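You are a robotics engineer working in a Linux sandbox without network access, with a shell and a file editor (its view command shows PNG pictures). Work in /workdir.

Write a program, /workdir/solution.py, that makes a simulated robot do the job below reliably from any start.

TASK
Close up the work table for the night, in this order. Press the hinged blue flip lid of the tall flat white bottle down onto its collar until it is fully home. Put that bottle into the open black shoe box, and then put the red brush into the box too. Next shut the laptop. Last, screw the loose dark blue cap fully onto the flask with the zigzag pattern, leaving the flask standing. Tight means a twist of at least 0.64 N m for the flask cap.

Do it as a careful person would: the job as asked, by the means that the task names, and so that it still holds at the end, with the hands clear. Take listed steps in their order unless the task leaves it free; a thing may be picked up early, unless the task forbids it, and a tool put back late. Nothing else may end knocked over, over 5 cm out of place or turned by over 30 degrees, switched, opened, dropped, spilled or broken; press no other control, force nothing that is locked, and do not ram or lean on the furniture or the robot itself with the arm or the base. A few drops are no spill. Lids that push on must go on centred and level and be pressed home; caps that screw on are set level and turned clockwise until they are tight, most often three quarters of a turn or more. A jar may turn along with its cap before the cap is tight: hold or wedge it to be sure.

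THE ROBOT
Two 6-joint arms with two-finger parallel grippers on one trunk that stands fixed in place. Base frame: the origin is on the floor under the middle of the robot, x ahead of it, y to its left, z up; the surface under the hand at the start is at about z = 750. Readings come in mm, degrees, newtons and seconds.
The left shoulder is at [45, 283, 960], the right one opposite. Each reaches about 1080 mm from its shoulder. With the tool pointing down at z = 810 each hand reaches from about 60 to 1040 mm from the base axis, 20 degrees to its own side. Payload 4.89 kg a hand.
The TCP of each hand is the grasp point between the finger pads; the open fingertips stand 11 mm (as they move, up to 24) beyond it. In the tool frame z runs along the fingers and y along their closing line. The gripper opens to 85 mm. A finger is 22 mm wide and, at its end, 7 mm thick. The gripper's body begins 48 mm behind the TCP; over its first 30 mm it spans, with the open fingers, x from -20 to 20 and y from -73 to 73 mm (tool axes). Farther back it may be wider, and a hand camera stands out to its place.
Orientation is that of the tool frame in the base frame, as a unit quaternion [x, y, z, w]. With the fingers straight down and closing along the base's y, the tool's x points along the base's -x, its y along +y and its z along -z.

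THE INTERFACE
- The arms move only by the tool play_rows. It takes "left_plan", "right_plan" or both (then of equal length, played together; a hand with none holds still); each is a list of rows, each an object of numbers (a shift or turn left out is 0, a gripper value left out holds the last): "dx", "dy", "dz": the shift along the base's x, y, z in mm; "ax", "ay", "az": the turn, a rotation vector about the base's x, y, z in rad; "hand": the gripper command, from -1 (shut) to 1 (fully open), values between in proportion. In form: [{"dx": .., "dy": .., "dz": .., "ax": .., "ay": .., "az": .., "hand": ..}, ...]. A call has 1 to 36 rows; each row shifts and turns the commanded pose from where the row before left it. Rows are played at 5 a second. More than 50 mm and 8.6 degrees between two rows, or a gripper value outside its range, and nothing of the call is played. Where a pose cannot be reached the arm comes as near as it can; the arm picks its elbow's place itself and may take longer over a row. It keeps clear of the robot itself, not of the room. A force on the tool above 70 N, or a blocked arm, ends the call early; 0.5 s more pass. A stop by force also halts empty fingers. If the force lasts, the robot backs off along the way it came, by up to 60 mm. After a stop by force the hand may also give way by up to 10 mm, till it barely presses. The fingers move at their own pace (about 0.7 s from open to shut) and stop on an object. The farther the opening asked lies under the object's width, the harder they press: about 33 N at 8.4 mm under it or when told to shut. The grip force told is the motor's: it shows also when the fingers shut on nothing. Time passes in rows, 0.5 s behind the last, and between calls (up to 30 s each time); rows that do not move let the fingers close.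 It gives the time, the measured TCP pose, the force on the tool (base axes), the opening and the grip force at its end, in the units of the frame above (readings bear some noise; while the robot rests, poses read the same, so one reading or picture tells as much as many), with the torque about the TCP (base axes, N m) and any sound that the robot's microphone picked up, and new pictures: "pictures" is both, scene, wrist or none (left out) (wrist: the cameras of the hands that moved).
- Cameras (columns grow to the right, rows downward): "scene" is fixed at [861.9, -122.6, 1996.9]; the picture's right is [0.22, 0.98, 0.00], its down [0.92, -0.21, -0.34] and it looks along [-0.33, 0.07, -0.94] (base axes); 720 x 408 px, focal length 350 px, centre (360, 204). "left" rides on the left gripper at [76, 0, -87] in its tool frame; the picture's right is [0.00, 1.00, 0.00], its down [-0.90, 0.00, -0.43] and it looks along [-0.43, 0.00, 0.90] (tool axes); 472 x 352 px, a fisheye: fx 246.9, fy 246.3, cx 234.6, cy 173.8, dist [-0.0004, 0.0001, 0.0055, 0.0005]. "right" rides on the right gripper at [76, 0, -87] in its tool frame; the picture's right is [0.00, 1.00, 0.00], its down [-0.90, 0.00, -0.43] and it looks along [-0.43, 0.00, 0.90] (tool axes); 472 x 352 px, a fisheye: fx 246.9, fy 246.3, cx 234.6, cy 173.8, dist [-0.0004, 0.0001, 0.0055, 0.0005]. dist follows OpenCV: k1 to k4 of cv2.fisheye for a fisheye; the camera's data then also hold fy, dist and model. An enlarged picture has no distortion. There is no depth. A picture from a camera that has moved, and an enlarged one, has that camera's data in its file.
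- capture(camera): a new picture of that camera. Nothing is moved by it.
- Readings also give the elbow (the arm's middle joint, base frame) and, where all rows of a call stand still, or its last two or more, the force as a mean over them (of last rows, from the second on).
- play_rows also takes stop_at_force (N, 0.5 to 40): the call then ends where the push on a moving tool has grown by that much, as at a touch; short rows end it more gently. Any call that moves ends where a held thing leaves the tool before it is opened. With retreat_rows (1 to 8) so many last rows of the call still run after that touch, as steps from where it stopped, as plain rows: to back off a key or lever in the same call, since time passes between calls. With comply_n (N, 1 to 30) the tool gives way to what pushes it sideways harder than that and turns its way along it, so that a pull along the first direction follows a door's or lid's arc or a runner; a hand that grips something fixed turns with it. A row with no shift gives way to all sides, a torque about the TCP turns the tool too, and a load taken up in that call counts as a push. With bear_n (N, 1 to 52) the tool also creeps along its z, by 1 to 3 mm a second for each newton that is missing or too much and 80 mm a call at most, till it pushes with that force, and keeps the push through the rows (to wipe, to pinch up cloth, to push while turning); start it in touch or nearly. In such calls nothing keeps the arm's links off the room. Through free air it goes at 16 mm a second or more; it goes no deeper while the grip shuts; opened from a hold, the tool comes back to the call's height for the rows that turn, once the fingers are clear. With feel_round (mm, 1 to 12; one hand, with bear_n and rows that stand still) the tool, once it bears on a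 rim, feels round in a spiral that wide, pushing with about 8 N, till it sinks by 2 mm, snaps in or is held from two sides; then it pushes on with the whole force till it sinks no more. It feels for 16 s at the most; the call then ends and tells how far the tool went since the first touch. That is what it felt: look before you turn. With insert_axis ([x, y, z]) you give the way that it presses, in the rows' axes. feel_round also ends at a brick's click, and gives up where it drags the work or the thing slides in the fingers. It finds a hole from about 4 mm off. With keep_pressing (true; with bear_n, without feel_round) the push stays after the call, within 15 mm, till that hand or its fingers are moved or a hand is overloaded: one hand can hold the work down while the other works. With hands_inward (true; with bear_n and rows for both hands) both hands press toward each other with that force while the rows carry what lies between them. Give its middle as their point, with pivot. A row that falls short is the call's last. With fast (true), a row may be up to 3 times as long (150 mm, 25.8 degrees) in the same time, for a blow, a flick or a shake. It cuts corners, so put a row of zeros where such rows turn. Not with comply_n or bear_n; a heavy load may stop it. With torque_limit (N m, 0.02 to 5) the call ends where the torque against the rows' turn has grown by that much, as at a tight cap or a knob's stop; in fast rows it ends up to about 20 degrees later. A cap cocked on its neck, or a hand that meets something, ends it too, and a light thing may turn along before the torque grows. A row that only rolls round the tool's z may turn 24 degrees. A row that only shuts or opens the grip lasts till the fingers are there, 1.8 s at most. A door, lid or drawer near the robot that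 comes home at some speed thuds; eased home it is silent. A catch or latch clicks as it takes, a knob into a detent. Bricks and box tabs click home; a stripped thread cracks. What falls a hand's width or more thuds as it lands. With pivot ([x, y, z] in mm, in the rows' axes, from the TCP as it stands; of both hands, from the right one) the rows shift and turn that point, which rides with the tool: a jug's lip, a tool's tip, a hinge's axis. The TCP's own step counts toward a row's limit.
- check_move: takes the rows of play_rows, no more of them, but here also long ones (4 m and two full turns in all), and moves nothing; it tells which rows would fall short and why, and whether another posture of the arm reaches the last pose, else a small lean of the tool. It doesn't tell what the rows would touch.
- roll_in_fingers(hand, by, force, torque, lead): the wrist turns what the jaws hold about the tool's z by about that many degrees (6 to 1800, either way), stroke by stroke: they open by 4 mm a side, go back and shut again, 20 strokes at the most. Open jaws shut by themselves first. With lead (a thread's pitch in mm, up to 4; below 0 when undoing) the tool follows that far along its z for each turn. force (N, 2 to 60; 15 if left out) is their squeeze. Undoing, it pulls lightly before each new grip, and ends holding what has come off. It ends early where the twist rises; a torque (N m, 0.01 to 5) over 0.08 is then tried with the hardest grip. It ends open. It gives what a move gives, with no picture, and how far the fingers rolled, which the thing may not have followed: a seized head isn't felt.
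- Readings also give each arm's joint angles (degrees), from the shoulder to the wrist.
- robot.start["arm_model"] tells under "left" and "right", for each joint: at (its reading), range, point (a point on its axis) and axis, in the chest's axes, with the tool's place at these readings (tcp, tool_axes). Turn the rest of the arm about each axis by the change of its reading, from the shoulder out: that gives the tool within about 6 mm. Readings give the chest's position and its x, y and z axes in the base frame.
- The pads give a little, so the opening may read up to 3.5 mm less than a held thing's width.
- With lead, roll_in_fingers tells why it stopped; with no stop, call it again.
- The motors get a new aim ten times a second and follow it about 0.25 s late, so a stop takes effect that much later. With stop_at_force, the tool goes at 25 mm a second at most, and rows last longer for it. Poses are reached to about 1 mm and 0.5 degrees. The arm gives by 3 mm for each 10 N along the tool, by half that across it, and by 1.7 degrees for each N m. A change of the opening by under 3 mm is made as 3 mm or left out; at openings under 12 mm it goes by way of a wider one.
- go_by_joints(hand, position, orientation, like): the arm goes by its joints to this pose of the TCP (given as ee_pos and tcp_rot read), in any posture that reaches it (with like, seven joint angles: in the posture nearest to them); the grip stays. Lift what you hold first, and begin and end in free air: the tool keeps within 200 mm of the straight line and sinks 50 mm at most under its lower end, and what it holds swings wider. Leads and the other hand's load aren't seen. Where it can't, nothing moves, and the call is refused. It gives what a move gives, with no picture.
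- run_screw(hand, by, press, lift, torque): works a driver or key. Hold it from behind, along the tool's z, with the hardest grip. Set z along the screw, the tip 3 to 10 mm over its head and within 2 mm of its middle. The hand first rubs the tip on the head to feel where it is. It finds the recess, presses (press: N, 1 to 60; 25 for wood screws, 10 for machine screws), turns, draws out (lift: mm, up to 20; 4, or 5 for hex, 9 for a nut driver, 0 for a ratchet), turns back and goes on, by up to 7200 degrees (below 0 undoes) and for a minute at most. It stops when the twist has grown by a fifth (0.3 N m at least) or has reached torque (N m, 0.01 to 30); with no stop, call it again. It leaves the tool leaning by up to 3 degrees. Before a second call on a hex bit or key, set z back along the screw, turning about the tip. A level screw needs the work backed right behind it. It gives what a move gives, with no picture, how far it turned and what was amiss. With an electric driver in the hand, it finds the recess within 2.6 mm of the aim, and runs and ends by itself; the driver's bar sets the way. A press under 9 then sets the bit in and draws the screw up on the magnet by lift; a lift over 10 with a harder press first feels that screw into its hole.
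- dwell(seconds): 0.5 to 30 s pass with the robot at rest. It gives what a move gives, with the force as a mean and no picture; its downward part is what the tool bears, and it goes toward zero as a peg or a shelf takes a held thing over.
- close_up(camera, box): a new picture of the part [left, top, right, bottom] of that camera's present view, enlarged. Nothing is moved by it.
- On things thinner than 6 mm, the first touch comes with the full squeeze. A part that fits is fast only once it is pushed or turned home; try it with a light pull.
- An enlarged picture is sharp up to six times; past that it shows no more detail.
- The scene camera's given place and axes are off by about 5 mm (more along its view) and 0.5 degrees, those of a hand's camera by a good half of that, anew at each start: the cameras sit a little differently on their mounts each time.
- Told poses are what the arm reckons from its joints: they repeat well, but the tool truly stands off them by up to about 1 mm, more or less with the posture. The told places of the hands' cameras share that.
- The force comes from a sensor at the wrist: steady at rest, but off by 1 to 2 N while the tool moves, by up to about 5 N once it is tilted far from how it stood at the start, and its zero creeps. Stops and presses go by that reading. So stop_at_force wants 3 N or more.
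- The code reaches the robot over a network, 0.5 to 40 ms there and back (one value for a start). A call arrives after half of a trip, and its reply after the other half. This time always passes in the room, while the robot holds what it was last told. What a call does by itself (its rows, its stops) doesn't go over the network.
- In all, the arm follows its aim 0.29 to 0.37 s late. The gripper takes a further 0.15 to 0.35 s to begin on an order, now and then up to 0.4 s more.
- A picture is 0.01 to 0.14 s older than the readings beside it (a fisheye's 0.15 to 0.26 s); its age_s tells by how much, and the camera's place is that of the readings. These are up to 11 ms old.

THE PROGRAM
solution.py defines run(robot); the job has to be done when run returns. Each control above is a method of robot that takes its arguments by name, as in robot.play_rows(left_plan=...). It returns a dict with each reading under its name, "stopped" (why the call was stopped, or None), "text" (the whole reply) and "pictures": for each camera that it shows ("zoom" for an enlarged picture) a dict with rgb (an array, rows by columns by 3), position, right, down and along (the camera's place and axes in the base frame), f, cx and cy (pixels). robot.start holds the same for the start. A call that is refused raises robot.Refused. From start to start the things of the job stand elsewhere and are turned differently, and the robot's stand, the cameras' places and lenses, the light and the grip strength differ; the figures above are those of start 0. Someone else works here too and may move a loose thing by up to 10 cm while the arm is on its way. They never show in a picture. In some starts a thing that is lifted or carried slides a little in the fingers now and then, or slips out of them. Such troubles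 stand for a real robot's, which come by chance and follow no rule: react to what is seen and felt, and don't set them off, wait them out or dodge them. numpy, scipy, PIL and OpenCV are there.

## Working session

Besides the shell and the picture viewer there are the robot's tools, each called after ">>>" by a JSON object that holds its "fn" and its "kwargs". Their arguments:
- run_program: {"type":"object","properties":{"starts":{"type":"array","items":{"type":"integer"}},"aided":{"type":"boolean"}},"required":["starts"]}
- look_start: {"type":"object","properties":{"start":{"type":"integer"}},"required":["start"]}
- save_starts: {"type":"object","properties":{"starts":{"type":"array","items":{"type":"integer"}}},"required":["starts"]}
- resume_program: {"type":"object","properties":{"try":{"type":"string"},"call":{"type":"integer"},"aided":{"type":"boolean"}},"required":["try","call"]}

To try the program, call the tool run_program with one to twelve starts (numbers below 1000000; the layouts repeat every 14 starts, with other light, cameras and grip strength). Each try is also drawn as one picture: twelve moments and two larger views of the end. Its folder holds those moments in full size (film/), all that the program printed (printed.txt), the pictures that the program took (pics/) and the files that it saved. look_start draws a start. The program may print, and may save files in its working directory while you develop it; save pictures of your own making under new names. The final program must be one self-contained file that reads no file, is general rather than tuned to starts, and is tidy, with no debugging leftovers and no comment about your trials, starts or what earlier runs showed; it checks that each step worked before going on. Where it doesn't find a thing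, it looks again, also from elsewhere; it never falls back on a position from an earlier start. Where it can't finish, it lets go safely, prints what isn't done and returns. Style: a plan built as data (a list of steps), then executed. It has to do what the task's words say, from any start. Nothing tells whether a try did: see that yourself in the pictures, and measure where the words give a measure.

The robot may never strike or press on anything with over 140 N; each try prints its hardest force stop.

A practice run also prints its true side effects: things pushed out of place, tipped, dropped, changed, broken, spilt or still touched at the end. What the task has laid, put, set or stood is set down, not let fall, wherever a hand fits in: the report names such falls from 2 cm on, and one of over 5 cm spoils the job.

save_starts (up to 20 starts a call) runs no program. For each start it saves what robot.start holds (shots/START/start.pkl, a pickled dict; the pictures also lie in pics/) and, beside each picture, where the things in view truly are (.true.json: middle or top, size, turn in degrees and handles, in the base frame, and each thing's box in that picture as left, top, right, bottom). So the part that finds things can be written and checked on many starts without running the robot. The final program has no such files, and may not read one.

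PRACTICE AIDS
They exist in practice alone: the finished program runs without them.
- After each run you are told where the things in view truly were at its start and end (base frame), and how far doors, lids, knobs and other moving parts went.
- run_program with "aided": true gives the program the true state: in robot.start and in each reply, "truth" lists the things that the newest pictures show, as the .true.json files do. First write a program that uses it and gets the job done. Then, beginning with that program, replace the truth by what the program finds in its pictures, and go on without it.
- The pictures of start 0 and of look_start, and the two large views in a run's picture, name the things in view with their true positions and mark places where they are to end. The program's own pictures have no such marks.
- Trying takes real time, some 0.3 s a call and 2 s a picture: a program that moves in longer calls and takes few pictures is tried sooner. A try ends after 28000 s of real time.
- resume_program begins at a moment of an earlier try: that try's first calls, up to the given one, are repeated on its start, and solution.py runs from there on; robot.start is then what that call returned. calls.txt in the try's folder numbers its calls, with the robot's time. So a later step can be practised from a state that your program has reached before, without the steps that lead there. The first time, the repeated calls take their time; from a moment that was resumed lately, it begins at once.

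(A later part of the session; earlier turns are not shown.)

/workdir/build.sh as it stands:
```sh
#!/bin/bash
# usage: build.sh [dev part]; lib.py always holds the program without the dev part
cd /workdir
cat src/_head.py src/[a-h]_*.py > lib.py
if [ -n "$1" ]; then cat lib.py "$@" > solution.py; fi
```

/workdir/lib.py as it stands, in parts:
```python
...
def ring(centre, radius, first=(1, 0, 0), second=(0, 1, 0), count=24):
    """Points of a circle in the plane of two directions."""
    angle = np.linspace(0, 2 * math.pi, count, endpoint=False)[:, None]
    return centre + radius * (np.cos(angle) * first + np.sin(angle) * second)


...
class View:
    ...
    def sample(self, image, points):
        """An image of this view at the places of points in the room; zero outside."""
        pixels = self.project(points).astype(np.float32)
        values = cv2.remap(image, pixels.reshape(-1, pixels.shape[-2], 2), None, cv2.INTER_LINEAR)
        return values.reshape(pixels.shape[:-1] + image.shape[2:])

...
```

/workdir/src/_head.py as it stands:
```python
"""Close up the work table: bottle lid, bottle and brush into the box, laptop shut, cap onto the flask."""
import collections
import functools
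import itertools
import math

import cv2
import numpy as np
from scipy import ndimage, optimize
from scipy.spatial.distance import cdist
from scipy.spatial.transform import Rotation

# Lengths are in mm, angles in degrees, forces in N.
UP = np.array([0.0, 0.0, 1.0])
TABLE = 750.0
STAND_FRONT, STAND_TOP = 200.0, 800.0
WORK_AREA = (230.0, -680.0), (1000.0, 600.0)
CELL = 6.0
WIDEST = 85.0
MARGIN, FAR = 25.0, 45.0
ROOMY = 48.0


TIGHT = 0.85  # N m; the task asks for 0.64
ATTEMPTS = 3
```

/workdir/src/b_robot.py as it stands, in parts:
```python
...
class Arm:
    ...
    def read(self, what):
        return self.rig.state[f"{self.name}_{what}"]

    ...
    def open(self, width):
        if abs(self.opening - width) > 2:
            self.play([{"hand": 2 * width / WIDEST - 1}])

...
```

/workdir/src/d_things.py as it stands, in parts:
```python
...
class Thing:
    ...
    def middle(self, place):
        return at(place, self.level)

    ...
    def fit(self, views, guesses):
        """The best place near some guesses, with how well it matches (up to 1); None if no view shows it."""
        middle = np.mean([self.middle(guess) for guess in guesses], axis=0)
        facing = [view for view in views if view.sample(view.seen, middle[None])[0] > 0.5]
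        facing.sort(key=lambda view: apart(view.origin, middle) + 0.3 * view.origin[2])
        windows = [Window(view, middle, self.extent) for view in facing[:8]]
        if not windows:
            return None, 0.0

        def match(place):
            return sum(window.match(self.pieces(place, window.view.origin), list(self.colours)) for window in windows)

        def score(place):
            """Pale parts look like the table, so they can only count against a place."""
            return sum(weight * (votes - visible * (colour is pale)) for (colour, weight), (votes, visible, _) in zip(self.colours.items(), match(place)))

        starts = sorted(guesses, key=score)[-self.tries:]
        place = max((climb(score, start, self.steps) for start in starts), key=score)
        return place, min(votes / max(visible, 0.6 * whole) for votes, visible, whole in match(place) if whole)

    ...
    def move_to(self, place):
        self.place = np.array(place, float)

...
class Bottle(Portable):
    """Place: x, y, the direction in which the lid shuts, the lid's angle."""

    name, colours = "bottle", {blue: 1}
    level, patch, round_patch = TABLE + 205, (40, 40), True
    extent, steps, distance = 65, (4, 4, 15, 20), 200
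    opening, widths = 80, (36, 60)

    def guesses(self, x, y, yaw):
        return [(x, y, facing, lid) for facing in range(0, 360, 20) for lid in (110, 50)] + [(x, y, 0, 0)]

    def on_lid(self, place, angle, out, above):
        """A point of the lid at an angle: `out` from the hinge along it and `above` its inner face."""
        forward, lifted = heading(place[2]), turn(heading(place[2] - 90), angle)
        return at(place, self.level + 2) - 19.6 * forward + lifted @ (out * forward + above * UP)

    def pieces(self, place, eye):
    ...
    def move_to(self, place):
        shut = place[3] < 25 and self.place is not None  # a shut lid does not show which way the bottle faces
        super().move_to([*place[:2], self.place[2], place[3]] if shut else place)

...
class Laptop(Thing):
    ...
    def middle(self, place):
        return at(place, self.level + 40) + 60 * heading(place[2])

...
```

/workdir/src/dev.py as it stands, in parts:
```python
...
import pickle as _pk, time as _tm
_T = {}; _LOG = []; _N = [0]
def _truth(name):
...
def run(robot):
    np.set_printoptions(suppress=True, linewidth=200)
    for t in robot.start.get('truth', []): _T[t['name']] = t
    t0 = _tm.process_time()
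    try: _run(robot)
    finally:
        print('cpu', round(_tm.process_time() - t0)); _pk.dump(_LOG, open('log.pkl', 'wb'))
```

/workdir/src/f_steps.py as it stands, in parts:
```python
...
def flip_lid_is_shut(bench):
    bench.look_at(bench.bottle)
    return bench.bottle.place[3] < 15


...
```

>>> {"fn": "run_program", "kwargs": {"starts": [1,0,3,7], "aided": true}}

```text
start 1: the program ran to its end; ended at 462 s after 252 calls; force stops 0; side effects: none; picture: runs/016_start1/film.png
truly, at the start (base frame, mm): cream cleaner flip lid middle [514.0, 150.0, 974.0], turned to 110.0 degrees (shut 0.0, open 150.0); cream cleaner middle [543.0, 141.0, 853.0], turned 74.0 degrees; shoe box middle [435.0, 434.0, 808.0], turned -165.0 degrees; red sole brush middle [676.0, 9.0, 770.0], turned 78.0 degrees; laptop lid middle [728.0, 268.0, 866.0], turned to 111.0 degrees (shut 0.0, open 111.0); zigzag-patterned flask middle [453.0, -151.0, 850.0], turned 52.0 degrees; foam cleaner pump middle [646.0, 77.0, 908.0], slid to -0.0 (shut 0.0, open 13.0); pump collar middle [650.0, 79.0, 823.0], turned -60.0 degrees; steel bowl middle [687.0, -144.0, 798.0], turned 90.0 degrees
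truly, at the end (base frame, mm): cream cleaner flip lid middle [544.0, 464.0, 964.0], turned to -0.0 degrees (shut 0.0, open 150.0); cream cleaner middle [544.0, 464.0, 857.0], turned 106.0 degrees; shoe box middle [435.0, 434.0, 808.0], turned -165.0 degrees; red sole brush middle [499.0, 70.0, 770.0], turned 124.0 degrees; laptop lid middle [728.0, 268.0, 866.0], turned to 111.0 degrees (shut 0.0, open 111.0); zigzag-patterned flask middle [453.0, -151.0, 850.0], turned 52.0 degrees
truly, parts that move: cream cleaner flip lid turns from 0 (shut) to 150 (open) degrees: 110 at the start, -0 to 110 on the way, -0 at the end; laptop lid turns from 0 (shut) to 111 (open) degrees: 111 at the start, 111 to 111 on the way, 111 at the end; foam cleaner pump slides from 0 (shut) to 13 (open) mm: -0 at the start, -0 to -0 on the way, -0 at the end; tongue of the black right trainer turns from 0 (shut) to 50 (open) degrees: -0 at the start, -0 to -0 on the way, -0 at the end; tongue of the black left trainer turns from 0 (shut) to 50 (open) degrees: -0 at the start, -0 to -0 on the way, -0 at the end; laptop esc key slides from 0 (shut) to 2 (open) mm: -0 at the start, -0 to -0 on the way, -0 at the end; laptop f one key slides from 0 (shut) to 2 (open) mm: -0 at the start, -0 to -0 on the way, -0 at the end; laptop f two key slides from 0 (shut) to 2 (open) mm: -0 at the start, -0 to -0 on the way, -0 at the end
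0.0] -> [408.0, 427.0, 1012.0] yaw 124.0->-75.0 tilt 0
    [find 199] box 1v False q0.00 [436. 435.  15.] 
    [best] put the brush into the box: 67 of 4/12 []
      [truth 200] red sole brush [408.0, 427.0, 1012.0] -> [409.0, 428.0, 1010.0] yaw -75.0->-75.0 tilt 0
    [find 202] box 1v False q0.00 [436. 435.  15.] 
    [best] put the brush into the box: 67 of 4/12 []
      [truth 203] red sole brush [409.0, 428.0, 1010.0] -> [407.0, 427.0, 1010.0] yaw -75.0->-75.0 tilt 0
    [find 205] box 1v False q0.00 [436. 435.  15.] 
  the box is no longer where it was
    [best] lay the brush down: 121 of 50/53 []
      [truth 206] red sole brush [407.0, 427.0, 1010.0] -> [498.0, 70.0, 801.0] yaw -75.0->124.0 tilt 0
      [truth 207] red sole brush [498.0, 70.0, 801.0] -> [498.0, 70.0, 793.0] yaw 124.0->124.0 tilt 0
      [truth 208] red sole brush [498.0, 70.0, 793.0] -> [499.0, 70.0, 770.0] yaw 124.0->124.0 tilt 0
      [call 208 t=382.3] stopped in row 10 (left hand): the force on the tool changed by as much as was asked; the commanded pose now l 
    [find 220] box 3v True q0.70 [432. 434.  15.] err [-3.1 -0.5 -0.2]
    [find 229] brush 3v True q0.84 [500.  71. 214.] err [ 1.7  0.8 -0.1]
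    [best] put the brush into the box: 67 of 7/24 ['left']
      [truth 236] red sole brush [499.0, 71.0, 770.0] -> [499.0, 71.0, 780.0] yaw 124.0->124.0 tilt 0
      [truth 237] red sole brush [499.0, 71.0, 780.0] -> [499.0, 70.0, 810.0] yaw 124.0->123.0 tilt 1
    [best] put the brush into the box: 67 of 5/12 []
      [truth 238] red sole brush [499.0, 70.0, 810.0] -> [403.0, 425.0, 994.0] yaw 123.0->-75.0 tilt 0
    [find 240] box 1v False q0.00 [432. 434.  15.] 
    [best] put the brush into the box: 67 of 5/12 []
    [find 243] box 1v False q0.00 [432. 434.  15.] 
    [best] put the brush into the box: 67 of 5/12 []
    [find 246] box 1v False q0.00 [432. 434.  15.] 
  the box is no longer where it was
    [best] lay the brush down: 121 of 47/52 []
      [truth 247] red sole brush [403.0, 426.0, 996.0] -> [499.0, 71.0, 801.0] yaw -75.0->124.0 tilt 0
      [truth 248] red sole brush [499.0, 71.0, 801.0] -> [499.0, 70.0, 793.0] yaw 124.0->124.0 tilt 0
      [truth 249] red sole brush [499.0, 70.0, 793.0] -> [499.0, 70.0, 770.0] yaw 124.0->124.0 tilt 0
      [call 249 t=453.8] stopped in row 10 (left hand): the force on the tool changed by as much as was asked; the commanded pose now l 
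Not done: put the brush into the box; shut the laptop; screw the cap onto the flask
cpu 28

start 0: the program ran to its end; ended at 593 s after 315 calls; force stops 0; side effects: none; picture: runs/016_start0/film.png
truly, at the start (base frame, mm): cream cleaner flip lid middle [360.0, 52.0, 974.0], turned to 110.0 degrees (shut 0.0, open 150.0); cream cleaner middle [385.0, 35.0, 853.0], turned 56.0 degrees; shoe box middle [456.0, 375.0, 808.0], turned -173.0 degrees; red sole brush middle [726.0, 9.0, 770.0], turned 79.0 degrees; laptop lid middle [777.0, 268.0, 866.0], turned to 111.0 degrees (shut 0.0, open 111.0); zigzag-patterned flask middle [522.0, -465.0, 850.0], turned 49.0 degrees; foam cleaner pump middle [696.0, 77.0, 908.0], slid to -0.0 (shut 0.0, open 13.0); flask cap middle [500.0, -350.0, 761.0], turned 90.0 degrees; pump collar middle [700.0, 79.0, 823.0], turned -60.0 degrees; stiff nylon shoe brush middle [725.0, -408.0, 768.0], turned 99.0 degrees; narrow detail brush middle [732.0, -327.0, 755.0], turned 107.0 degrees
truly, at the end (base frame, mm): cream cleaner flip lid middle [565.0, 389.0, 964.0], turned to -0.0 degrees (shut 0.0, open 150.0); cream cleaner middle [565.0, 389.0, 857.0], turned 93.0 degrees; shoe box middle [456.0, 375.0, 808.0], turned -173.0 degrees; red sole brush middle [562.0, 70.0, 770.0], turned 167.0 degrees; laptop lid middle [777.0, 268.0, 866.0], turned to 111.0 degrees (shut 0.0, open 111.0); zigzag-patterned flask middle [522.0, -465.0, 850.0], turned 49.0 degrees
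truly, parts that move: cream cleaner flip lid turns from 0 (shut) to 150 (open) degrees: 110 at the start, -0 to 110 on the way, -0 at the end; laptop lid turns from 0 (shut) to 111 (open) degrees: 111 at the start, 111 to 111 on the way, 111 at the end; foam cleaner pump slides from 0 (shut) to 13 (open) mm: -0 at the start, -0 to -0 on the way, -0 at the end; laptop tab key slides from 0 (shut) to 2 (open) mm: -0 at the start, -0 to -0 on the way, -0 at the end; laptop one key slides from 0 (shut) to 2 (open) mm: -0 at the start, -0 to -0 on the way, -0 at the end; laptop caps key slides from 0 (shut) to 2 (open) mm: -0 at the start, -0 to -0 on the way, -0 at the end; laptop shift key slides from 0 (shut) to 2 (open) mm: -0 at the start, -0 to -0 on the way, -0 at the end; laptop ctrl key slides from 0 (shut) to 2 (open) mm: -0 at the start, -0 to -0 on the way, -0 at the end
lt 0
      [truth 259] red sole brush [562.0, 70.0, 780.0] -> [562.0, 70.0, 810.0] yaw 168.0->168.0 tilt 0
    [best] put the brush into the box: 73 of 2/12 []
      [truth 260] red sole brush [562.0, 70.0, 810.0] -> [427.0, 373.0, 1010.0] yaw 168.0->-82.0 tilt 0
    [find 262] box 1v False q0.00 [453. 377.   7.] 
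    [best] put the brush into the box: 73 of 2/12 []
    [find 265] box 1v False q0.00 [453. 377.   7.] 
    [best] put the brush into the box: 73 of 2/12 []
    [find 268] box 1v False q0.00 [453. 377.   7.] 
  the box is no longer where it was
    [best] lay the brush down: 121 of 64/67 []
      [truth 269] red sole brush [427.0, 374.0, 1009.0] -> [562.0, 71.0, 801.0] yaw -83.0->168.0 tilt 1
      [truth 270] red sole brush [562.0, 71.0, 801.0] -> [561.0, 70.0, 792.0] yaw 168.0->167.0 tilt 0
      [truth 271] red sole brush [561.0, 70.0, 792.0] -> [562.0, 70.0, 770.0] yaw 167.0->168.0 tilt 0
      [call 271 t=512.5] stopped in row 11 (left hand): the force on the tool changed by as much as was asked; the commanded pose now l 
    [find 283] box 3v True q0.70 [454. 376.   7.] err [-2.5  0.7 -0.5]
    [find 292] brush 3v True q0.69 [562.  72. 258.] err [-0.3  2.3 -0.4]
    [best] put the brush into the box: 67 of 14/24 ['left']
      [truth 299] red sole brush [561.0, 70.0, 770.0] -> [561.0, 70.0, 781.0] yaw 168.0->167.0 tilt 0
      [truth 300] red sole brush [561.0, 70.0, 781.0] -> [562.0, 70.0, 810.0] yaw 167.0->167.0 tilt 1
    [best] put the brush into the box: 73 of 3/12 []
      [truth 301] red sole brush [562.0, 70.0, 810.0] -> [426.0, 373.0, 1011.0] yaw 167.0->-84.0 tilt 0
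    [find 303] box 1v False q0.00 [454. 376.   7.] 
    [best] put the brush into the box: 73 of 3/12 []
    [find 306] box 1v False q0.00 [454. 376.   7.] 
    [best] put the brush into the box: 73 of 3/12 []
    [find 309] box 1v False q0.00 [454. 376.   7.] 
  the box is no longer where it was
    [best] lay the brush down: 121 of 65/67 []
      [truth 310] red sole brush [426.0, 373.0, 1011.0] -> [562.0, 69.0, 800.0] yaw -84.0->168.0 tilt 0
      [truth 311] red sole brush [562.0, 69.0, 800.0] -> [561.0, 71.0, 792.0] yaw 168.0->167.0 tilt 0
      [truth 312] red sole brush [561.0, 71.0, 792.0] -> [562.0, 70.0, 770.0] yaw 167.0->167.0 tilt 0
      [call 312 t=583.7] stopped in row 11 (left hand): the force on the tool changed by as much as was asked; the commanded pose now l 
Not done: put the brush into the box; shut the laptop; screw the cap onto the flask
cpu 31

start 3: the program ran to its end; ended at 208 s after 123 calls; force stops 0; side effects: none; picture: runs/016_start3/film.png
truly, at the start (base frame, mm): cream cleaner flip lid middle [499.0, -155.0, 974.0], turned to 110.0 degrees (shut 0.0, open 150.0); cream cleaner middle [471.0, -168.0, 853.0], turned -66.0 degrees; shoe box middle [433.0, 177.0, 808.0], turned -104.0 degrees; red sole brush middle [676.0, 9.0, 770.0], turned 79.0 degrees; laptop lid middle [727.0, 268.0, 866.0], turned to 111.0 degrees (shut 0.0, open 111.0); zigzag-patterned flask middle [345.0, -115.0, 850.0], turned -172.0 degrees; foam cleaner pump middle [646.0, 77.0, 908.0], slid to -0.0 (shut 0.0, open 13.0); pump collar middle [650.0, 79.0, 823.0], turned -60.0 degrees; foam cleaner bottle middle [650.0, 79.0, 812.0], turned -60.0 degrees; stiff nylon shoe brush middle [675.0, -408.0, 768.0], turned 99.0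 degrees; narrow detail brush middle [682.0, -327.0, 755.0], turned 107.0 degrees; steel bowl middle [687.0, -143.0, 798.0], turned 90.0 degrees; tongue of the black left trainer middle [698.0, -581.0, 838.0], turned to -0.0 degrees (shut 0.0, open 50.0); horsehair shoe brush middle [671.0, -476.0, 772.0], turned 99.0 degrees; flask cap middle [450.0, -350.0, 761.0], turned 90.0 degrees
truly, at the end (base frame, mm): cream cleaner flip lid middle [471.0, -168.0, 960.0], turned to -0.0 degrees (shut 0.0, open 150.0); cream cleaner middle [471.0, -168.0, 853.0], turned -66.0 degrees; shoe box middle [433.0, 177.0, 808.0], turned -104.0 degrees; red sole brush middle [676.0, 9.0, 770.0], turned 79.0 degrees; laptop lid middle [727.0, 268.0, 866.0], turned to 111.0 degrees (shut 0.0, open 111.0); zigzag-patterned flask middle [345.0, -115.0, 850.0], turned -172.0 degrees
truly, parts that move: cream cleaner flip lid turns from 0 (shut) to 150 (open) degrees: 110 at the start, -0 to 110 on the way, -0 at the end; laptop lid turns from 0 (shut) to 111 (open) degrees: 111 at the start, 111 to 111 on the way, 111 at the end; foam cleaner pump slides from 0 (shut) to 13 (open) mm: -0 at the start, -0 to -0 on the way, -0 at the end; tongue of the black left trainer turns from 0 (shut) to 50 (open) degrees: -0 at the start, -0 to -0 on the way, -0 at the end; laptop esc key slides from 0 (shut) to 2 (open) mm: -0 at the start, -0 to -0 on the way, -0 at the end; laptop f one key slides from 0 (shut) to 2 (open) mm: -0 at the start, -0 to -0 on the way, -0 at the end; laptop f two key slides from 0 (shut) to 2 (open) mm: -0 at the start, -0 to -0 on the way, -0 at the end; laptop grave key slides from 0 (shut) to 2 (open) mm: -0 at the start, -0 to -0 on the way, -0 at the end
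1. find the things on the table
    [find 32] bottle 10v True q0.63 [ 475. -167.  203.  113.] err [ 4.3  0.7 -1.4  3.2]
    [find 32] box 10v True q0.92 [433. 179.  76.] err [ 0.4  1.6 -0.3]
    [find 32] brush 10v True q0.54 [679.  12. 171.] err [3.  2.7 1.8]
    [find 32] laptop 10v True q0.79 [763. 252. -14. 110.] err [-6.1 -4.8  1.4 -1.3]
    [find 32] flask 10v True q0.44 [ 349. -114.] err [3.7 0.7]
    [find 32] cap 10v True q0.52 [ 453. -350.] err [3.4 0. ]
2. press the bottle's flip lid home
    [find 41] bottle 3v True q0.71 [ 473. -167.  204.  102.] err [ 1.8  1.2  0.2 -8.5]
    [best] reach the flip lid: 66 of 3/4 ['right']
      [call 50 t=84.2] stopped in row 7 (right hand): the force on the tool changed by as much as was asked; the commanded pose now l ['heard: click']
  the flip lid was pressed down to -0.2 mm from home
    [find 62] bottle 3v True q0.65 [ 472. -169.  204.   19.] err [ 0.6 -1.1  0.2 18.8]
  the check shows that it is not done
    [find 71] bottle 3v True q0.64 [ 469. -166.  204.   21.] err [-1.8  1.8  0.2 20.9]
    [best] reach the flip lid: 66 of 3/4 ['right']
      [call 80 t=133.5] stopped in row 8 (right hand): the force on the tool changed by as much as was asked; the commanded pose now l 
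  the flip lid was pressed down to +0.1 mm from home
    [find 92] bottle 3v True q0.65 [ 472. -169.  204.   18.] err [ 0.5 -0.9  0.2 17.9]
  the check shows that it is not done
    [find 101] bottle 3v True q0.65 [ 469. -166.  204.   15.] err [-1.7  1.7  0.2 15.2]
    [best] reach the flip lid: 66 of 3/4 ['right']
      [call 110 t=181.8] stopped in row 7 (right hand): the force on the tool changed by as much as was asked; the commanded pose now l 
  the flip lid was pressed down to +0.2 mm from home
    [find 122] bottle 3v True q0.65 [ 472. -169.  204.   19.] err [ 0.7 -1.1  0.2 18.6]
  the check shows that it is not done
Not done: press the bottle's flip lid home; put the bottle into the box; put the brush into the box; shut the laptop; screw the cap onto the flask
cpu 11

start 7: the program ran to its end; ended at 462 s after 257 calls; force stops 0; side effects: none; picture: runs/016_start7/film.png
truly, at the start (base frame, mm): cream cleaner flip lid middle [309.0, 92.0, 974.0], turned to 110.0 degrees (shut 0.0, open 150.0); cream cleaner middle [339.0, 94.0, 853.0], turned 93.0 degrees; shoe box middle [398.0, 338.0, 808.0], turned -44.0 degrees; red sole brush middle [676.0, 9.0, 770.0], turned 78.0 degrees; laptop lid middle [728.0, 268.0, 866.0], turned to 111.0 degrees (shut 0.0, open 111.0); zigzag-patterned flask middle [470.0, -91.0, 850.0], turned -54.0 degrees; foam cleaner pump middle [646.0, 77.0, 908.0], slid to -0.0 (shut 0.0, open 13.0); steel bowl middle [687.0, -144.0, 798.0], turned 90.0 degrees; pump collar middle [650.0, 79.0, 823.0], turned -60.0 degrees
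truly, at the end (base frame, mm): cream cleaner flip lid middle [314.0, 416.0, 964.0], turned to -0.0 degrees (shut 0.0, open 150.0); cream cleaner middle [314.0, 416.0, 857.0], turned 44.0 degrees; shoe box middle [398.0, 338.0, 808.0], turned -44.0 degrees; red sole brush middle [439.0, 73.0, 770.0], turned 124.0 degrees; laptop lid middle [728.0, 268.0, 866.0], turned to 111.0 degrees (shut 0.0, open 111.0); zigzag-patterned flask middle [470.0, -91.0, 850.0], turned -54.0 degrees
truly, parts that move: cream cleaner flip lid turns from 0 (shut) to 150 (open) degrees: 110 at the start, -0 to 110 on the way, -0 at the end; laptop lid turns from 0 (shut) to 111 (open) degrees: 111 at the start, 111 to 111 on the way, 111 at the end; foam cleaner pump slides from 0 (shut) to 13 (open) mm: -0 at the start, -0 to -0 on the way, -0 at the end; tongue of the black right trainer turns from 0 (shut) to 50 (open) degrees: -0 at the start, -0 to -0 on the way, -0 at the end; tongue of the black left trainer turns from 0 (shut) to 50 (open) degrees: -0 at the start, -0 to -0 on the way, -0 at the end; laptop esc key slides from 0 (shut) to 2 (open) mm: -0 at the start, -0 to -0 on the way, -0 at the end; laptop f one key slides from 0 (shut) to 2 (open) mm: -0 at the start, -0 to -0 on the way, -0 at the end; laptop f two key slides from 0 (shut) to 2 (open) mm: -0 at the start, -0 to -0 on the way, -0 at the end
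q0.00 [397. 339. 137.] 
  the box is no longer where it was
    [best] lay the brush down: 121 of 9/18 []
      [truth 208] red sole brush [418.0, 318.0, 1017.0] -> [438.0, 71.0, 928.0] yaw 47.0->124.0 tilt 3
      [truth 209] red sole brush [438.0, 71.0, 928.0] -> [437.0, 71.0, 808.0] yaw 124.0->124.0 tilt 3
      [truth 210] red sole brush [437.0, 71.0, 808.0] -> [438.0, 71.0, 799.0] yaw 124.0->124.0 tilt 3
      [truth 211] red sole brush [438.0, 71.0, 799.0] -> [438.0, 71.0, 773.0] yaw 124.0->124.0 tilt 1
      [call 211 t=375.8] stopped in row 12 (left hand): the force on the tool changed by as much as was asked; the commanded pose now l 
      [truth 212] red sole brush [438.0, 71.0, 773.0] -> [438.0, 71.0, 770.0] yaw 124.0->124.0 tilt 0
    [find 223] box 3v True q0.75 [397. 340. 137.] err [-0.9  1.5  0.6]
    [find 232] brush 3v True q0.81 [439.  73. 214.] err [1.  2.2 0.2]
    [best] put the brush into the box: 66 of 18/24 ['left']
      [truth 239] red sole brush [438.0, 72.0, 770.0] -> [438.0, 72.0, 779.0] yaw 124.0->124.0 tilt 0
      [truth 240] red sole brush [438.0, 72.0, 779.0] -> [437.0, 72.0, 805.0] yaw 124.0->124.0 tilt 3
    [best] put the brush into the box: 61 of 5/12 []
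      [truth 241] red sole brush [437.0, 72.0, 805.0] -> [404.0, 266.0, 986.0] yaw 124.0->-1.0 tilt 3
      [truth 242] red sole brush [404.0, 266.0, 986.0] -> [417.0, 321.0, 999.0] yaw -1.0->46.0 tilt 3
    [find 244] box 1v False q0.00 [397. 340. 137.] 
    [best] put the brush into the box: 61 of 5/12 []
    [find 247] box 1v False q0.00 [397. 340. 137.] 
    [best] put the brush into the box: 61 of 5/12 []
    [find 250] box 1v False q0.00 [397. 340. 137.] 
  the box is no longer where it was
    [best] lay the brush down: 121 of 10/18 []
      [truth 251] red sole brush [418.0, 321.0, 1000.0] -> [438.0, 73.0, 908.0] yaw 47.0->124.0 tilt 2
      [truth 252] red sole brush [438.0, 73.0, 908.0] -> [439.0, 73.0, 788.0] yaw 124.0->124.0 tilt 2
      [truth 253] red sole brush [439.0, 73.0, 788.0] -> [438.0, 73.0, 780.0] yaw 124.0->124.0 tilt 2
      [truth 254] red sole brush [438.0, 73.0, 780.0] -> [439.0, 73.0, 770.0] yaw 124.0->124.0 tilt 2
      [call 254 t=453.6] stopped in row 6 (left hand): the force on the tool changed by as much as was asked; the commanded pose now li 
      [truth 255] red sole brush [439.0, 73.0, 770.0] -> [439.0, 73.0, 770.0] yaw 124.0->124.0 tilt 0
Not done: put the brush into the box; shut the laptop; screw the cap onto the flask
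cpu 28
```

```bash
cd /workdir && python3 - <<'EOF'
p='src/d_things.py'; s=open(p).read()
s=s.replace("        facing = [view for view in views if view.sample(view.seen, middle[None])[0] > 0.5]\n",
"        facing = [view for view in views if view.sample(view.seen, ring(middle, self.extent / 3)).mean() > 0.3]\n")
open(p,'w').write(s)
p='src/f_steps.py'; s=open(p).read()
s=s.replace("return bench.bottle.place[3] < 15","return bench.bottle.place[3] < Bottle.SHUT")
open(p,'w').write(s)
p='src/d_things.py'; s=open(p).read()
s=s.replace("    opening, widths = 80, (36, 60)\n","    opening, widths = 80, (36, 60)\n    SHUT = 40  # pictures do not tell smaller angles from a shut lid\n")
s=s.replace('''        shut = place[3] < 25 and self.place is not None  # a shut lid does not show which way the bottle faces
        super().move_to([*place[:2], self.place[2], place[3]] if shut else place)''','''        shut = place[3] < self.SHUT and self.place is not None  # a shut lid does not show which way the bottle faces
        super().move_to([*place[:2], self.place[2], 0] if shut else place)''')
open(p,'w').write(s)
p='src/dev.py'; s=open(p).read()
s=s.replace("_T = {}; _LOG = []; _N = [0]","""_T = {}; _LOG = []; _N = [0]; _F = open('dev.txt', 'w'); _print = print
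def _log(*a): _print(*a, file=_F, flush=True)
def print(*a):
    _log(*a)
    if not str(a[0]).startswith('   '): _print(*a)""")
s=s.replace("print('cpu'","_log('cpu'")
open(p,'w').write(s)
EOF
grep -n "print" src/dev.py | cut -c1-120; grep -v truth runs/016_start7/printed.txt | cut -c1-150 | head -50; grep truth runs/016_start7/printed.txt | cut -c1-150 | head -20
```

```text
5:_T = {}; _LOG = []; _N = [0]; _F = open('dev.txt', 'w'); _print = print
6:def _log(*a): _print(*a, file=_F, flush=True)
7:def print(*a):
9:    if not str(a[0]).startswith('   '): _print(*a)
27:            print(f"      [truth {_N[0]}] {t['name']} {o['centre']} -> {t['centre']} yaw {o['yaw']}->{t['yaw']} tilt 
30:    if r.get('stopped') or heard: print(f"      [call {_N[0]} t={r.get('time')}] {str(r.get('stopped'))[:110]} {heard
42:    print(f"    [find {_N[0]}] {self.name} {len(views)}v {ok} q{self.quality:.2f} {None if self.place is None else se
48:    print(f"    [best] {what}: {c[0]:.0f} of {sum(e[0] > -math.inf for e in choices)}/{len(choices)}", [e.name for e 
52:    np.set_printoptions(suppress=True, linewidth=200)
1. find the things on the table
    [find 32] bottle 10v True q0.75 [338.  95.   2. 109.] err [-0.8  1.4 -1.2 -0.7]
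    [find 32] box 10v True q0.98 [396. 340. 136.] err [-1.6  2.   0.4]
    [find 32] brush 10v True q0.53 [676.  11. 169.] err [-0.2  2.   1.3]
    [find 32] laptop 10v True q0.80 [762. 253. -16. 111.] err [-7.1 -4.4  0.1 -0.4]
    [find 32] flask 10v True q0.79 [468. -89.] err [-1.6  2.2]
    [find 32] cap 10v True q0.69 [ 449. -348.] err [-0.6  1.6]
2. press the bottle's flip lid home
    [find 41] bottle 3v True q0.92 [338.  95.   4. 110.] err [-0.6  1.5  1.3 -0.5]
    [best] reach the flip lid: 66 of 4/4 ['left']
      [call 50 t=82.6] stopped in row 7 (left hand): the force on the tool changed by as much as was asked; the commanded pose now li ['heard: click']
  the flip lid was pressed down to +0.0 mm from home
    [find 62] bottle 3v True q0.90 [339.  95.   4.  -7.] err [-0.1  1.4  1.3 -7.1]
3. put the bottle into the box
    [find 71] box 3v True q0.98 [397. 339. 137.] err [-1.4  1.3  0.6]
    [find 80] bottle 3v True q0.91 [339.  95.   4.  -6.] err [-0.1  1.3  1.3 -5.6]
    [best] put the bottle into the box: 67 of 4/4 ['left']
    [best] put the bottle into the box: 65 of 4/4 []
      [call 93 t=156.7] stopped in row 8 (left hand): the force on the tool changed by as much as was asked; the commanded pose now li 
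    [find 105] bottle 3v True q0.89 [314. 417. 317.   7.] err [0.2 0.9 2.6 7.1]
4. put the brush into the box
    [find 114] box 3v True q0.75 [397. 339. 136.] err [-1.5  0.9  0.4]
    [find 123] brush 3v True q0.88 [676.  10. 169.] err [0.3 1.  0.7]
    [best] take the brush: -9 of 36/36 ['left']
    [best] lay the brush down: 113 of 10/17 []
      [call 134 t=235.0] stopped in row 10 (left hand): the force on the tool changed by as much as was asked; the commanded pose now l 
    [find 146] brush 3v True q0.83 [440.  71. 214.] err [0.2 2.3 0.6]
    [best] put the brush into the box: 66 of 18/24 ['left']
    [best] put the brush into the box: 61 of 5/12 []
    [find 158] box 1v False q0.00 [397. 339. 136.] 
    [best] put the brush into the box: 61 of 5/12 []
    [find 161] box 1v False q0.00 [397. 339. 136.] 
    [best] put the brush into the box: 61 of 5/12 []
    [find 164] box 1v False q0.00 [397. 339. 136.] 
  the box is no longer where it was
    [best] lay the brush down: 120 of 9/18 []
      [call 168 t=296.9] stopped in row 11 (left hand): the force on the tool changed by as much as was asked; the commanded pose now l 
    [find 180] box 3v True q0.75 [397. 339. 137.] err [-1.   0.9  0.5]
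    [find 189] brush 3v True q0.83 [438.  72. 214.] err [ 0.4  1.7 -0.1]
    [best] put the brush into the box: 66 of 18/24 ['left']
    [best] put the brush into the box: 61 of 5/12 []
    [find 201] box 1v False q0.00 [397. 339. 137.] 
    [best] put the brush into the box: 61 of 5/12 []
    [find 204] box 1v False q0.00 [397. 339. 137.] 
    [best] put the brush into the box: 61 of 5/12 []
    [find 207] box 1v False q0.00 [397. 339. 137.] 
  the box is no longer where it was
    [best] lay the brush down: 121 of 9/18 []
      [call 211 t=375.8] stopped in row 12 (left hand): the force on the tool changed by as much as was asked; the commanded pose now l 
    [find 223] box 3v True q0.75 [397. 340. 137.] err [-0.9  1.5  0.6]
      [truth 87] cream cleaner [339.0, 94.0, 853.0] -> [339.0, 94.0, 863.0] yaw 93.0->93.0 tilt 1
      [truth 88] cream cleaner [339.0, 94.0, 863.0] -> [339.0, 94.0, 892.0] yaw 93.0->93.0 tilt 0
      [truth 89] cream cleaner [339.0, 94.0, 892.0] -> [314.0, 416.0, 1000.0] yaw 93.0->45.0 tilt 0
      [truth 92] cream cleaner [314.0, 416.0, 1000.0] -> [315.0, 417.0, 872.0] yaw 45.0->44.0 tilt 0
      [truth 93] cream cleaner [315.0, 417.0, 872.0] -> [314.0, 416.0, 857.0] yaw 44.0->44.0 tilt 0
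      [truth 130] red sole brush [676.0, 9.0, 770.0] -> [672.0, 11.0, 778.0] yaw 78.0->78.0 tilt 0
      [truth 131] red sole brush [672.0, 11.0, 778.0] -> [639.0, 16.0, 893.0] yaw 78.0->78.0 tilt 0
      [truth 132] red sole brush [639.0, 16.0, 893.0] -> [441.0, 68.0, 800.0] yaw 78.0->123.0 tilt 0
      [truth 133] red sole brush [441.0, 68.0, 800.0] -> [440.0, 69.0, 792.0] yaw 123.0->123.0 tilt 0
      [truth 134] red sole brush [440.0, 69.0, 792.0] -> [440.0, 69.0, 770.0] yaw 123.0->123.0 tilt 0
      [truth 153] red sole brush [440.0, 70.0, 770.0] -> [438.0, 70.0, 779.0] yaw 123.0->123.0 tilt 1
      [truth 154] red sole brush [438.0, 70.0, 779.0] -> [439.0, 70.0, 810.0] yaw 123.0->123.0 tilt 0
      [truth 155] red sole brush [439.0, 70.0, 810.0] -> [404.0, 264.0, 995.0] yaw 123.0->-1.0 tilt 0
      [truth 156] red sole brush [404.0, 264.0, 995.0] -> [417.0, 320.0, 1009.0] yaw -1.0->46.0 tilt 1
      [truth 165] red sole brush [416.0, 320.0, 1010.0] -> [438.0, 69.0, 921.0] yaw 46.0->124.0 tilt 1
      [truth 166] red sole brush [438.0, 69.0, 921.0] -> [438.0, 69.0, 801.0] yaw 124.0->123.0 tilt 1
      [truth 167] red sole brush [438.0, 69.0, 801.0] -> [438.0, 70.0, 794.0] yaw 123.0->123.0 tilt 1
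      [truth 168] red sole brush [438.0, 70.0, 794.0] -> [438.0, 70.0, 770.0] yaw 123.0->124.0 tilt 0
      [truth 196] red sole brush [438.0, 70.0, 770.0] -> [438.0, 71.0, 780.0] yaw 124.0->124.0 tilt 0
      [truth 197] red sole brush [438.0, 71.0, 780.0] -> [437.0, 71.0, 810.0] yaw 124.0->124.0 tilt 0
```

```bash
cd /workdir && ./build.sh src/dev.py && python3 -c "import lib" && echo ok
```

```text
ok
```

>>> {"fn": "run_program", "kwargs": {"starts": [1,0,3,7], "aided": true}}

```text
start 1: the program ran to its end; ended at 608 s after 338 calls; force stops 0; side effects: none; picture: runs/017_start1/film.png
truly, at the start (base frame, mm): cream cleaner flip lid middle [514.0, 150.0, 974.0], turned to 110.0 degrees (shut 0.0, open 150.0); cream cleaner middle [543.0, 141.0, 853.0], turned 74.0 degrees; shoe box middle [435.0, 434.0, 808.0], turned -165.0 degrees; red sole brush middle [676.0, 9.0, 770.0], turned 78.0 degrees; laptop lid middle [728.0, 268.0, 866.0], turned to 111.0 degrees (shut 0.0, open 111.0); zigzag-patterned flask middle [453.0, -151.0, 850.0], turned 52.0 degrees; foam cleaner pump middle [646.0, 77.0, 908.0], slid to -0.0 (shut 0.0, open 13.0); pump collar middle [650.0, 79.0, 823.0], turned -60.0 degrees; steel bowl middle [687.0, -144.0, 798.0], turned 90.0 degrees
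truly, at the end (base frame, mm): cream cleaner flip lid middle [542.0, 465.0, 964.0], turned to -0.0 degrees (shut 0.0, open 150.0); cream cleaner middle [542.0, 465.0, 857.0], turned 106.0 degrees; shoe box middle [435.0, 434.0, 808.0], turned -165.0 degrees; red sole brush middle [406.0, 427.0, 774.0], turned -75.0 degrees; laptop lid middle [873.0, 228.0, 771.0], turned to -0.0 degrees (shut 0.0, open 111.0); zigzag-patterned flask middle [453.0, -151.0, 850.0], turned 52.0 degrees
truly, parts that move: cream cleaner flip lid turns from 0 (shut) to 150 (open) degrees: 110 at the start, -0 to 110 on the way, -0 at the end; laptop lid turns from 0 (shut) to 111 (open) degrees: 111 at the start, -0 to 111 on the way, -0 at the end; foam cleaner pump slides from 0 (shut) to 13 (open) mm: -0 at the start, -0 to -0 on the way, -0 at the end; tongue of the black right trainer turns from 0 (shut) to 50 (open) degrees: -0 at the start, -0 to -0 on the way, -0 at the end; tongue of the black left trainer turns from 0 (shut) to 50 (open) degrees: -0 at the start, -0 to -0 on the way, -0 at the end; laptop esc key slides from 0 (shut) to 2 (open) mm: -0 at the start, -0 to -0 on the way, -0 at the end; laptop f one key slides from 0 (shut) to 2 (open) mm: -0 at the start, -0 to -0 on the way, -0 at the end; laptop f two key slides from 0 (shut) to 2 (open) mm: -0 at the start, -0 to -0 on the way, -0 at the end
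1. find the things on the table
2. press the bottle's flip lid home
  the flip lid was pressed down to +0.2 mm from home
3. put the bottle into the box
4. put the brush into the box
5. shut the laptop
  the laptop's lid was pressed down to +2.1 mm from shut
6. screw the cap onto the flask
  the flask cannot be seen clearly
  the flask cannot be seen clearly
  the flask cannot be seen clearly
Not done: screw the cap onto the flask

start 0: the program ran to its end; ended at 621 s after 282 calls; force stops 0; side effects: none; picture: runs/017_start0/film.png
truly, at the start (base frame, mm): cream cleaner flip lid middle [360.0, 52.0, 974.0], turned to 110.0 degrees (shut 0.0, open 150.0); cream cleaner middle [385.0, 35.0, 853.0], turned 56.0 degrees; shoe box middle [456.0, 375.0, 808.0], turned -173.0 degrees; red sole brush middle [726.0, 9.0, 770.0], turned 79.0 degrees; laptop lid middle [777.0, 268.0, 866.0], turned to 111.0 degrees (shut 0.0, open 111.0); zigzag-patterned flask middle [522.0, -465.0, 850.0], turned 49.0 degrees; foam cleaner pump middle [696.0, 77.0, 908.0], slid to -0.0 (shut 0.0, open 13.0); flask cap middle [500.0, -350.0, 761.0], turned 90.0 degrees; pump collar middle [700.0, 79.0, 823.0], turned -60.0 degrees; stiff nylon shoe brush middle [725.0, -408.0, 768.0], turned 99.0 degrees; narrow detail brush middle [732.0, -327.0, 755.0], turned 107.0 degrees
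truly, at the end (base frame, mm): cream cleaner flip lid middle [565.0, 391.0, 964.0], turned to -0.0 degrees (shut 0.0, open 150.0); cream cleaner middle [565.0, 391.0, 857.0], turned 93.0 degrees; shoe box middle [456.0, 375.0, 808.0], turned -173.0 degrees; red sole brush middle [425.0, 372.0, 774.0], turned -83.0 degrees; laptop lid middle [923.0, 228.0, 771.0], turned to -0.0 degrees (shut 0.0, open 111.0); zigzag-patterned flask middle [522.0, -468.0, 850.0], turned 42.0 degrees; flask cap middle [522.0, -468.0, 962.0], turned -56.0 degrees
truly, parts that move: cream cleaner flip lid turns from 0 (shut) to 150 (open) degrees: 110 at the start, -0 to 110 on the way, -0 at the end; laptop lid turns from 0 (shut) to 111 (open) degrees: 111 at the start, -0 to 111 on the way, -0 at the end; foam cleaner pump slides from 0 (shut) to 13 (open) mm: -0 at the start, -0 to -0 on the way, -0 at the end; laptop tab key slides from 0 (shut) to 2 (open) mm: -0 at the start, -0 to -0 on the way, -0 at the end; laptop caps key slides from 0 (shut) to 2 (open) mm: -0 at the start, -0 to -0 on the way, -0 at the end; laptop shift key slides from 0 (shut) to 2 (open) mm: -0 at the start, -0 to -0 on the way, -0 at the end; laptop ctrl key slides from 0 (shut) to 2 (open) mm: -0 at the start, -0 to -0 on the way, -0 at the end; laptop space key slides from 0 (shut) to 2 (open) mm: -0 at the start, -0 to -0 on the way, -0 at the end
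1. find the things on the table
2. press the bottle's flip lid home
  the flip lid was pressed down to +0.5 mm from home
3. put the bottle into the box
4. put the brush into the box
5. shut the laptop
  the laptop's lid was pressed down to +1.5 mm from shut
6. screw the cap onto the flask
  the cap was turned by 362 degrees, up to a twist of 1.16 N m
7. take the hands clear
Done.

start 3: the program ran to its end; ended at 212 s after 111 calls; force stops 0; side effects: shoe box was pushed out of place; cream cleaner is still touched; cream cleaner lid is still touched; picture: runs/017_start3/film.png
truly, at the start (base frame, mm): cream cleaner flip lid middle [499.0, -155.0, 974.0], turned to 110.0 degrees (shut 0.0, open 150.0); cream cleaner middle [471.0, -168.0, 853.0], turned -66.0 degrees; shoe box middle [433.0, 177.0, 808.0], turned -104.0 degrees; red sole brush middle [676.0, 9.0, 770.0], turned 79.0 degrees; laptop lid middle [727.0, 268.0, 866.0], turned to 111.0 degrees (shut 0.0, open 111.0); zigzag-patterned flask middle [345.0, -115.0, 850.0], turned -172.0 degrees; foam cleaner pump middle [646.0, 77.0, 908.0], slid to -0.0 (shut 0.0, open 13.0); pump collar middle [650.0, 79.0, 823.0], turned -60.0 degrees; foam cleaner bottle middle [650.0, 79.0, 812.0], turned -60.0 degrees; stiff nylon shoe brush middle [675.0, -408.0, 768.0], turned 99.0 degrees; narrow detail brush middle [682.0, -327.0, 755.0], turned 107.0 degrees; steel bowl middle [687.0, -143.0, 798.0], turned 90.0 degrees; tongue of the black left trainer middle [698.0, -581.0, 838.0], turned to -0.0 degrees (shut 0.0, open 50.0); horsehair shoe brush middle [671.0, -476.0, 772.0], turned 99.0 degrees; flask cap middle [450.0, -350.0, 761.0], turned 90.0 degrees
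truly, at the end (base frame, mm): cream cleaner flip lid middle [475.0, -168.0, 963.0], turned to -0.0 degrees (shut 0.0, open 150.0); cream cleaner middle [482.0, -134.0, 861.0], turned -65.0 degrees; shoe box middle [481.0, -5.0, 808.0], turned -115.0 degrees; red sole brush middle [695.0, -2.0, 770.0], turned 82.0 degrees; laptop lid middle [727.0, 268.0, 866.0], turned to 111.0 degrees (shut 0.0, open 111.0); zigzag-patterned flask middle [335.0, -149.0, 850.0], turned 180.0 degrees; steel bowl middle [687.0, -143.0, 798.0], turned 90.0 degrees; flask cap middle [450.0, -350.0, 761.0], turned 90.0 degrees; foam cleaner pump middle [649.0, 75.0, 908.0], slid to -0.0 (shut 0.0, open 13.0); pump collar middle [653.0, 77.0, 823.0], turned -60.0 degrees; narrow detail brush middle [682.0, -327.0, 755.0], turned 107.0 degrees; foam cleaner bottle middle [653.0, 77.0, 812.0], turned -60.0 degrees; stiff nylon shoe brush middle [675.0, -408.0, 768.0], turned 99.0 degrees; long-handled scouring brush middle [832.0, 39.0, 767.0], turned 83.0 degrees; horsehair shoe brush middle [671.0, -476.0, 772.0], turned 99.0 degrees
truly, parts that move: cream cleaner flip lid turns from 0 (shut) to 150 (open) degrees: 110 at the start, -0 to 110 on the way, -0 at the end; laptop lid turns from 0 (shut) to 111 (open) degrees: 111 at the start, 111 to 111 on the way, 111 at the end; foam cleaner pump slides from 0 (shut) to 13 (open) mm: -0 at the start, -0 to -0 on the way, -0 at the end; tongue of the black left trainer turns from 0 (shut) to 50 (open) degrees: -0 at the start, -0 to -0 on the way, -0 at the end; laptop esc key slides from 0 (shut) to 2 (open) mm: -0 at the start, -0 to -0 on the way, -0 at the end; laptop f one key slides from 0 (shut) to 2 (open) mm: -0 at the start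, -0 to -0 on the way, -0 at the end; laptop f two key slides from 0 (shut) to 2 (open) mm: -0 at the start, -0 to -0 on the way, -0 at the end; laptop grave key slides from 0 (shut) to 2 (open) mm: -0 at the start, -0 to -0 on the way, -0 at the end
1. find the things on the table
2. press the bottle's flip lid home
  the flip lid was pressed down to -0.2 mm from home
3. put the bottle into the box
  the bottle met something on its way down
  the bottle met something on its way down
  the bottle met something on its way down
  the bottle met something on its way down
  the bottle met something on its way down
  the bottle met something on its way down
Not done: put the bottle into the box; put the brush into the box; shut the laptop; screw the cap onto the flask

start 7: the program ran to its end; ended at 363 s after 183 calls; force stops 0; side effects: none; picture: runs/017_start7/film.png
truly, at the start (base frame, mm): cream cleaner flip lid middle [309.0, 92.0, 974.0], turned to 110.0 degrees (shut 0.0, open 150.0); cream cleaner middle [339.0, 94.0, 853.0], turned 93.0 degrees; shoe box middle [398.0, 338.0, 808.0], turned -44.0 degrees; red sole brush middle [676.0, 9.0, 770.0], turned 78.0 degrees; laptop lid middle [728.0, 268.0, 866.0], turned to 111.0 degrees (shut 0.0, open 111.0); zigzag-patterned flask middle [470.0, -91.0, 850.0], turned -54.0 degrees; foam cleaner pump middle [646.0, 77.0, 908.0], slid to -0.0 (shut 0.0, open 13.0); steel bowl middle [687.0, -144.0, 798.0], turned 90.0 degrees; pump collar middle [650.0, 79.0, 823.0], turned -60.0 degrees
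truly, at the end (base frame, mm): cream cleaner flip lid middle [315.0, 416.0, 964.0], turned to -0.0 degrees (shut 0.0, open 150.0); cream cleaner middle [314.0, 416.0, 857.0], turned 46.0 degrees; shoe box middle [398.0, 338.0, 808.0], turned -44.0 degrees; red sole brush middle [419.0, 318.0, 774.0], turned -134.0 degrees; laptop lid middle [728.0, 268.0, 866.0], turned to 111.0 degrees (shut 0.0, open 111.0); zigzag-patterned flask middle [470.0, -91.0, 850.0], turned -54.0 degrees
truly, parts that move: cream cleaner flip lid turns from 0 (shut) to 150 (open) degrees: 110 at the start, -0 to 110 on the way, -0 at the end; laptop lid turns from 0 (shut) to 111 (open) degrees: 111 at the start, 111 to 111 on the way, 111 at the end; foam cleaner pump slides from 0 (shut) to 13 (open) mm: -0 at the start, -0 to -0 on the way, -0 at the end; tongue of the black right trainer turns from 0 (shut) to 50 (open) degrees: -0 at the start, -0 to -0 on the way, -0 at the end; tongue of the black left trainer turns from 0 (shut) to 50 (open) degrees: -0 at the start, -0 to -0 on the way, -0 at the end; laptop esc key slides from 0 (shut) to 2 (open) mm: -0 at the start, -0 to -0 on the way, -0 at the end; laptop f one key slides from 0 (shut) to 2 (open) mm: -0 at the start, -0 to -0 on the way, -0 at the end; laptop f two key slides from 0 (shut) to 2 (open) mm: -0 at the start, -0 to -0 on the way, -0 at the end
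1. find the things on the table
2. press the bottle's flip lid home
  the flip lid was pressed down to -0.3 mm from home
3. put the bottle into the box
4. put the brush into the box
5. shut the laptop
  the left arm has no free way
  the left arm has no free way
  the left arm has no free way
Not done: shut the laptop; screw the cap onto the flask
```

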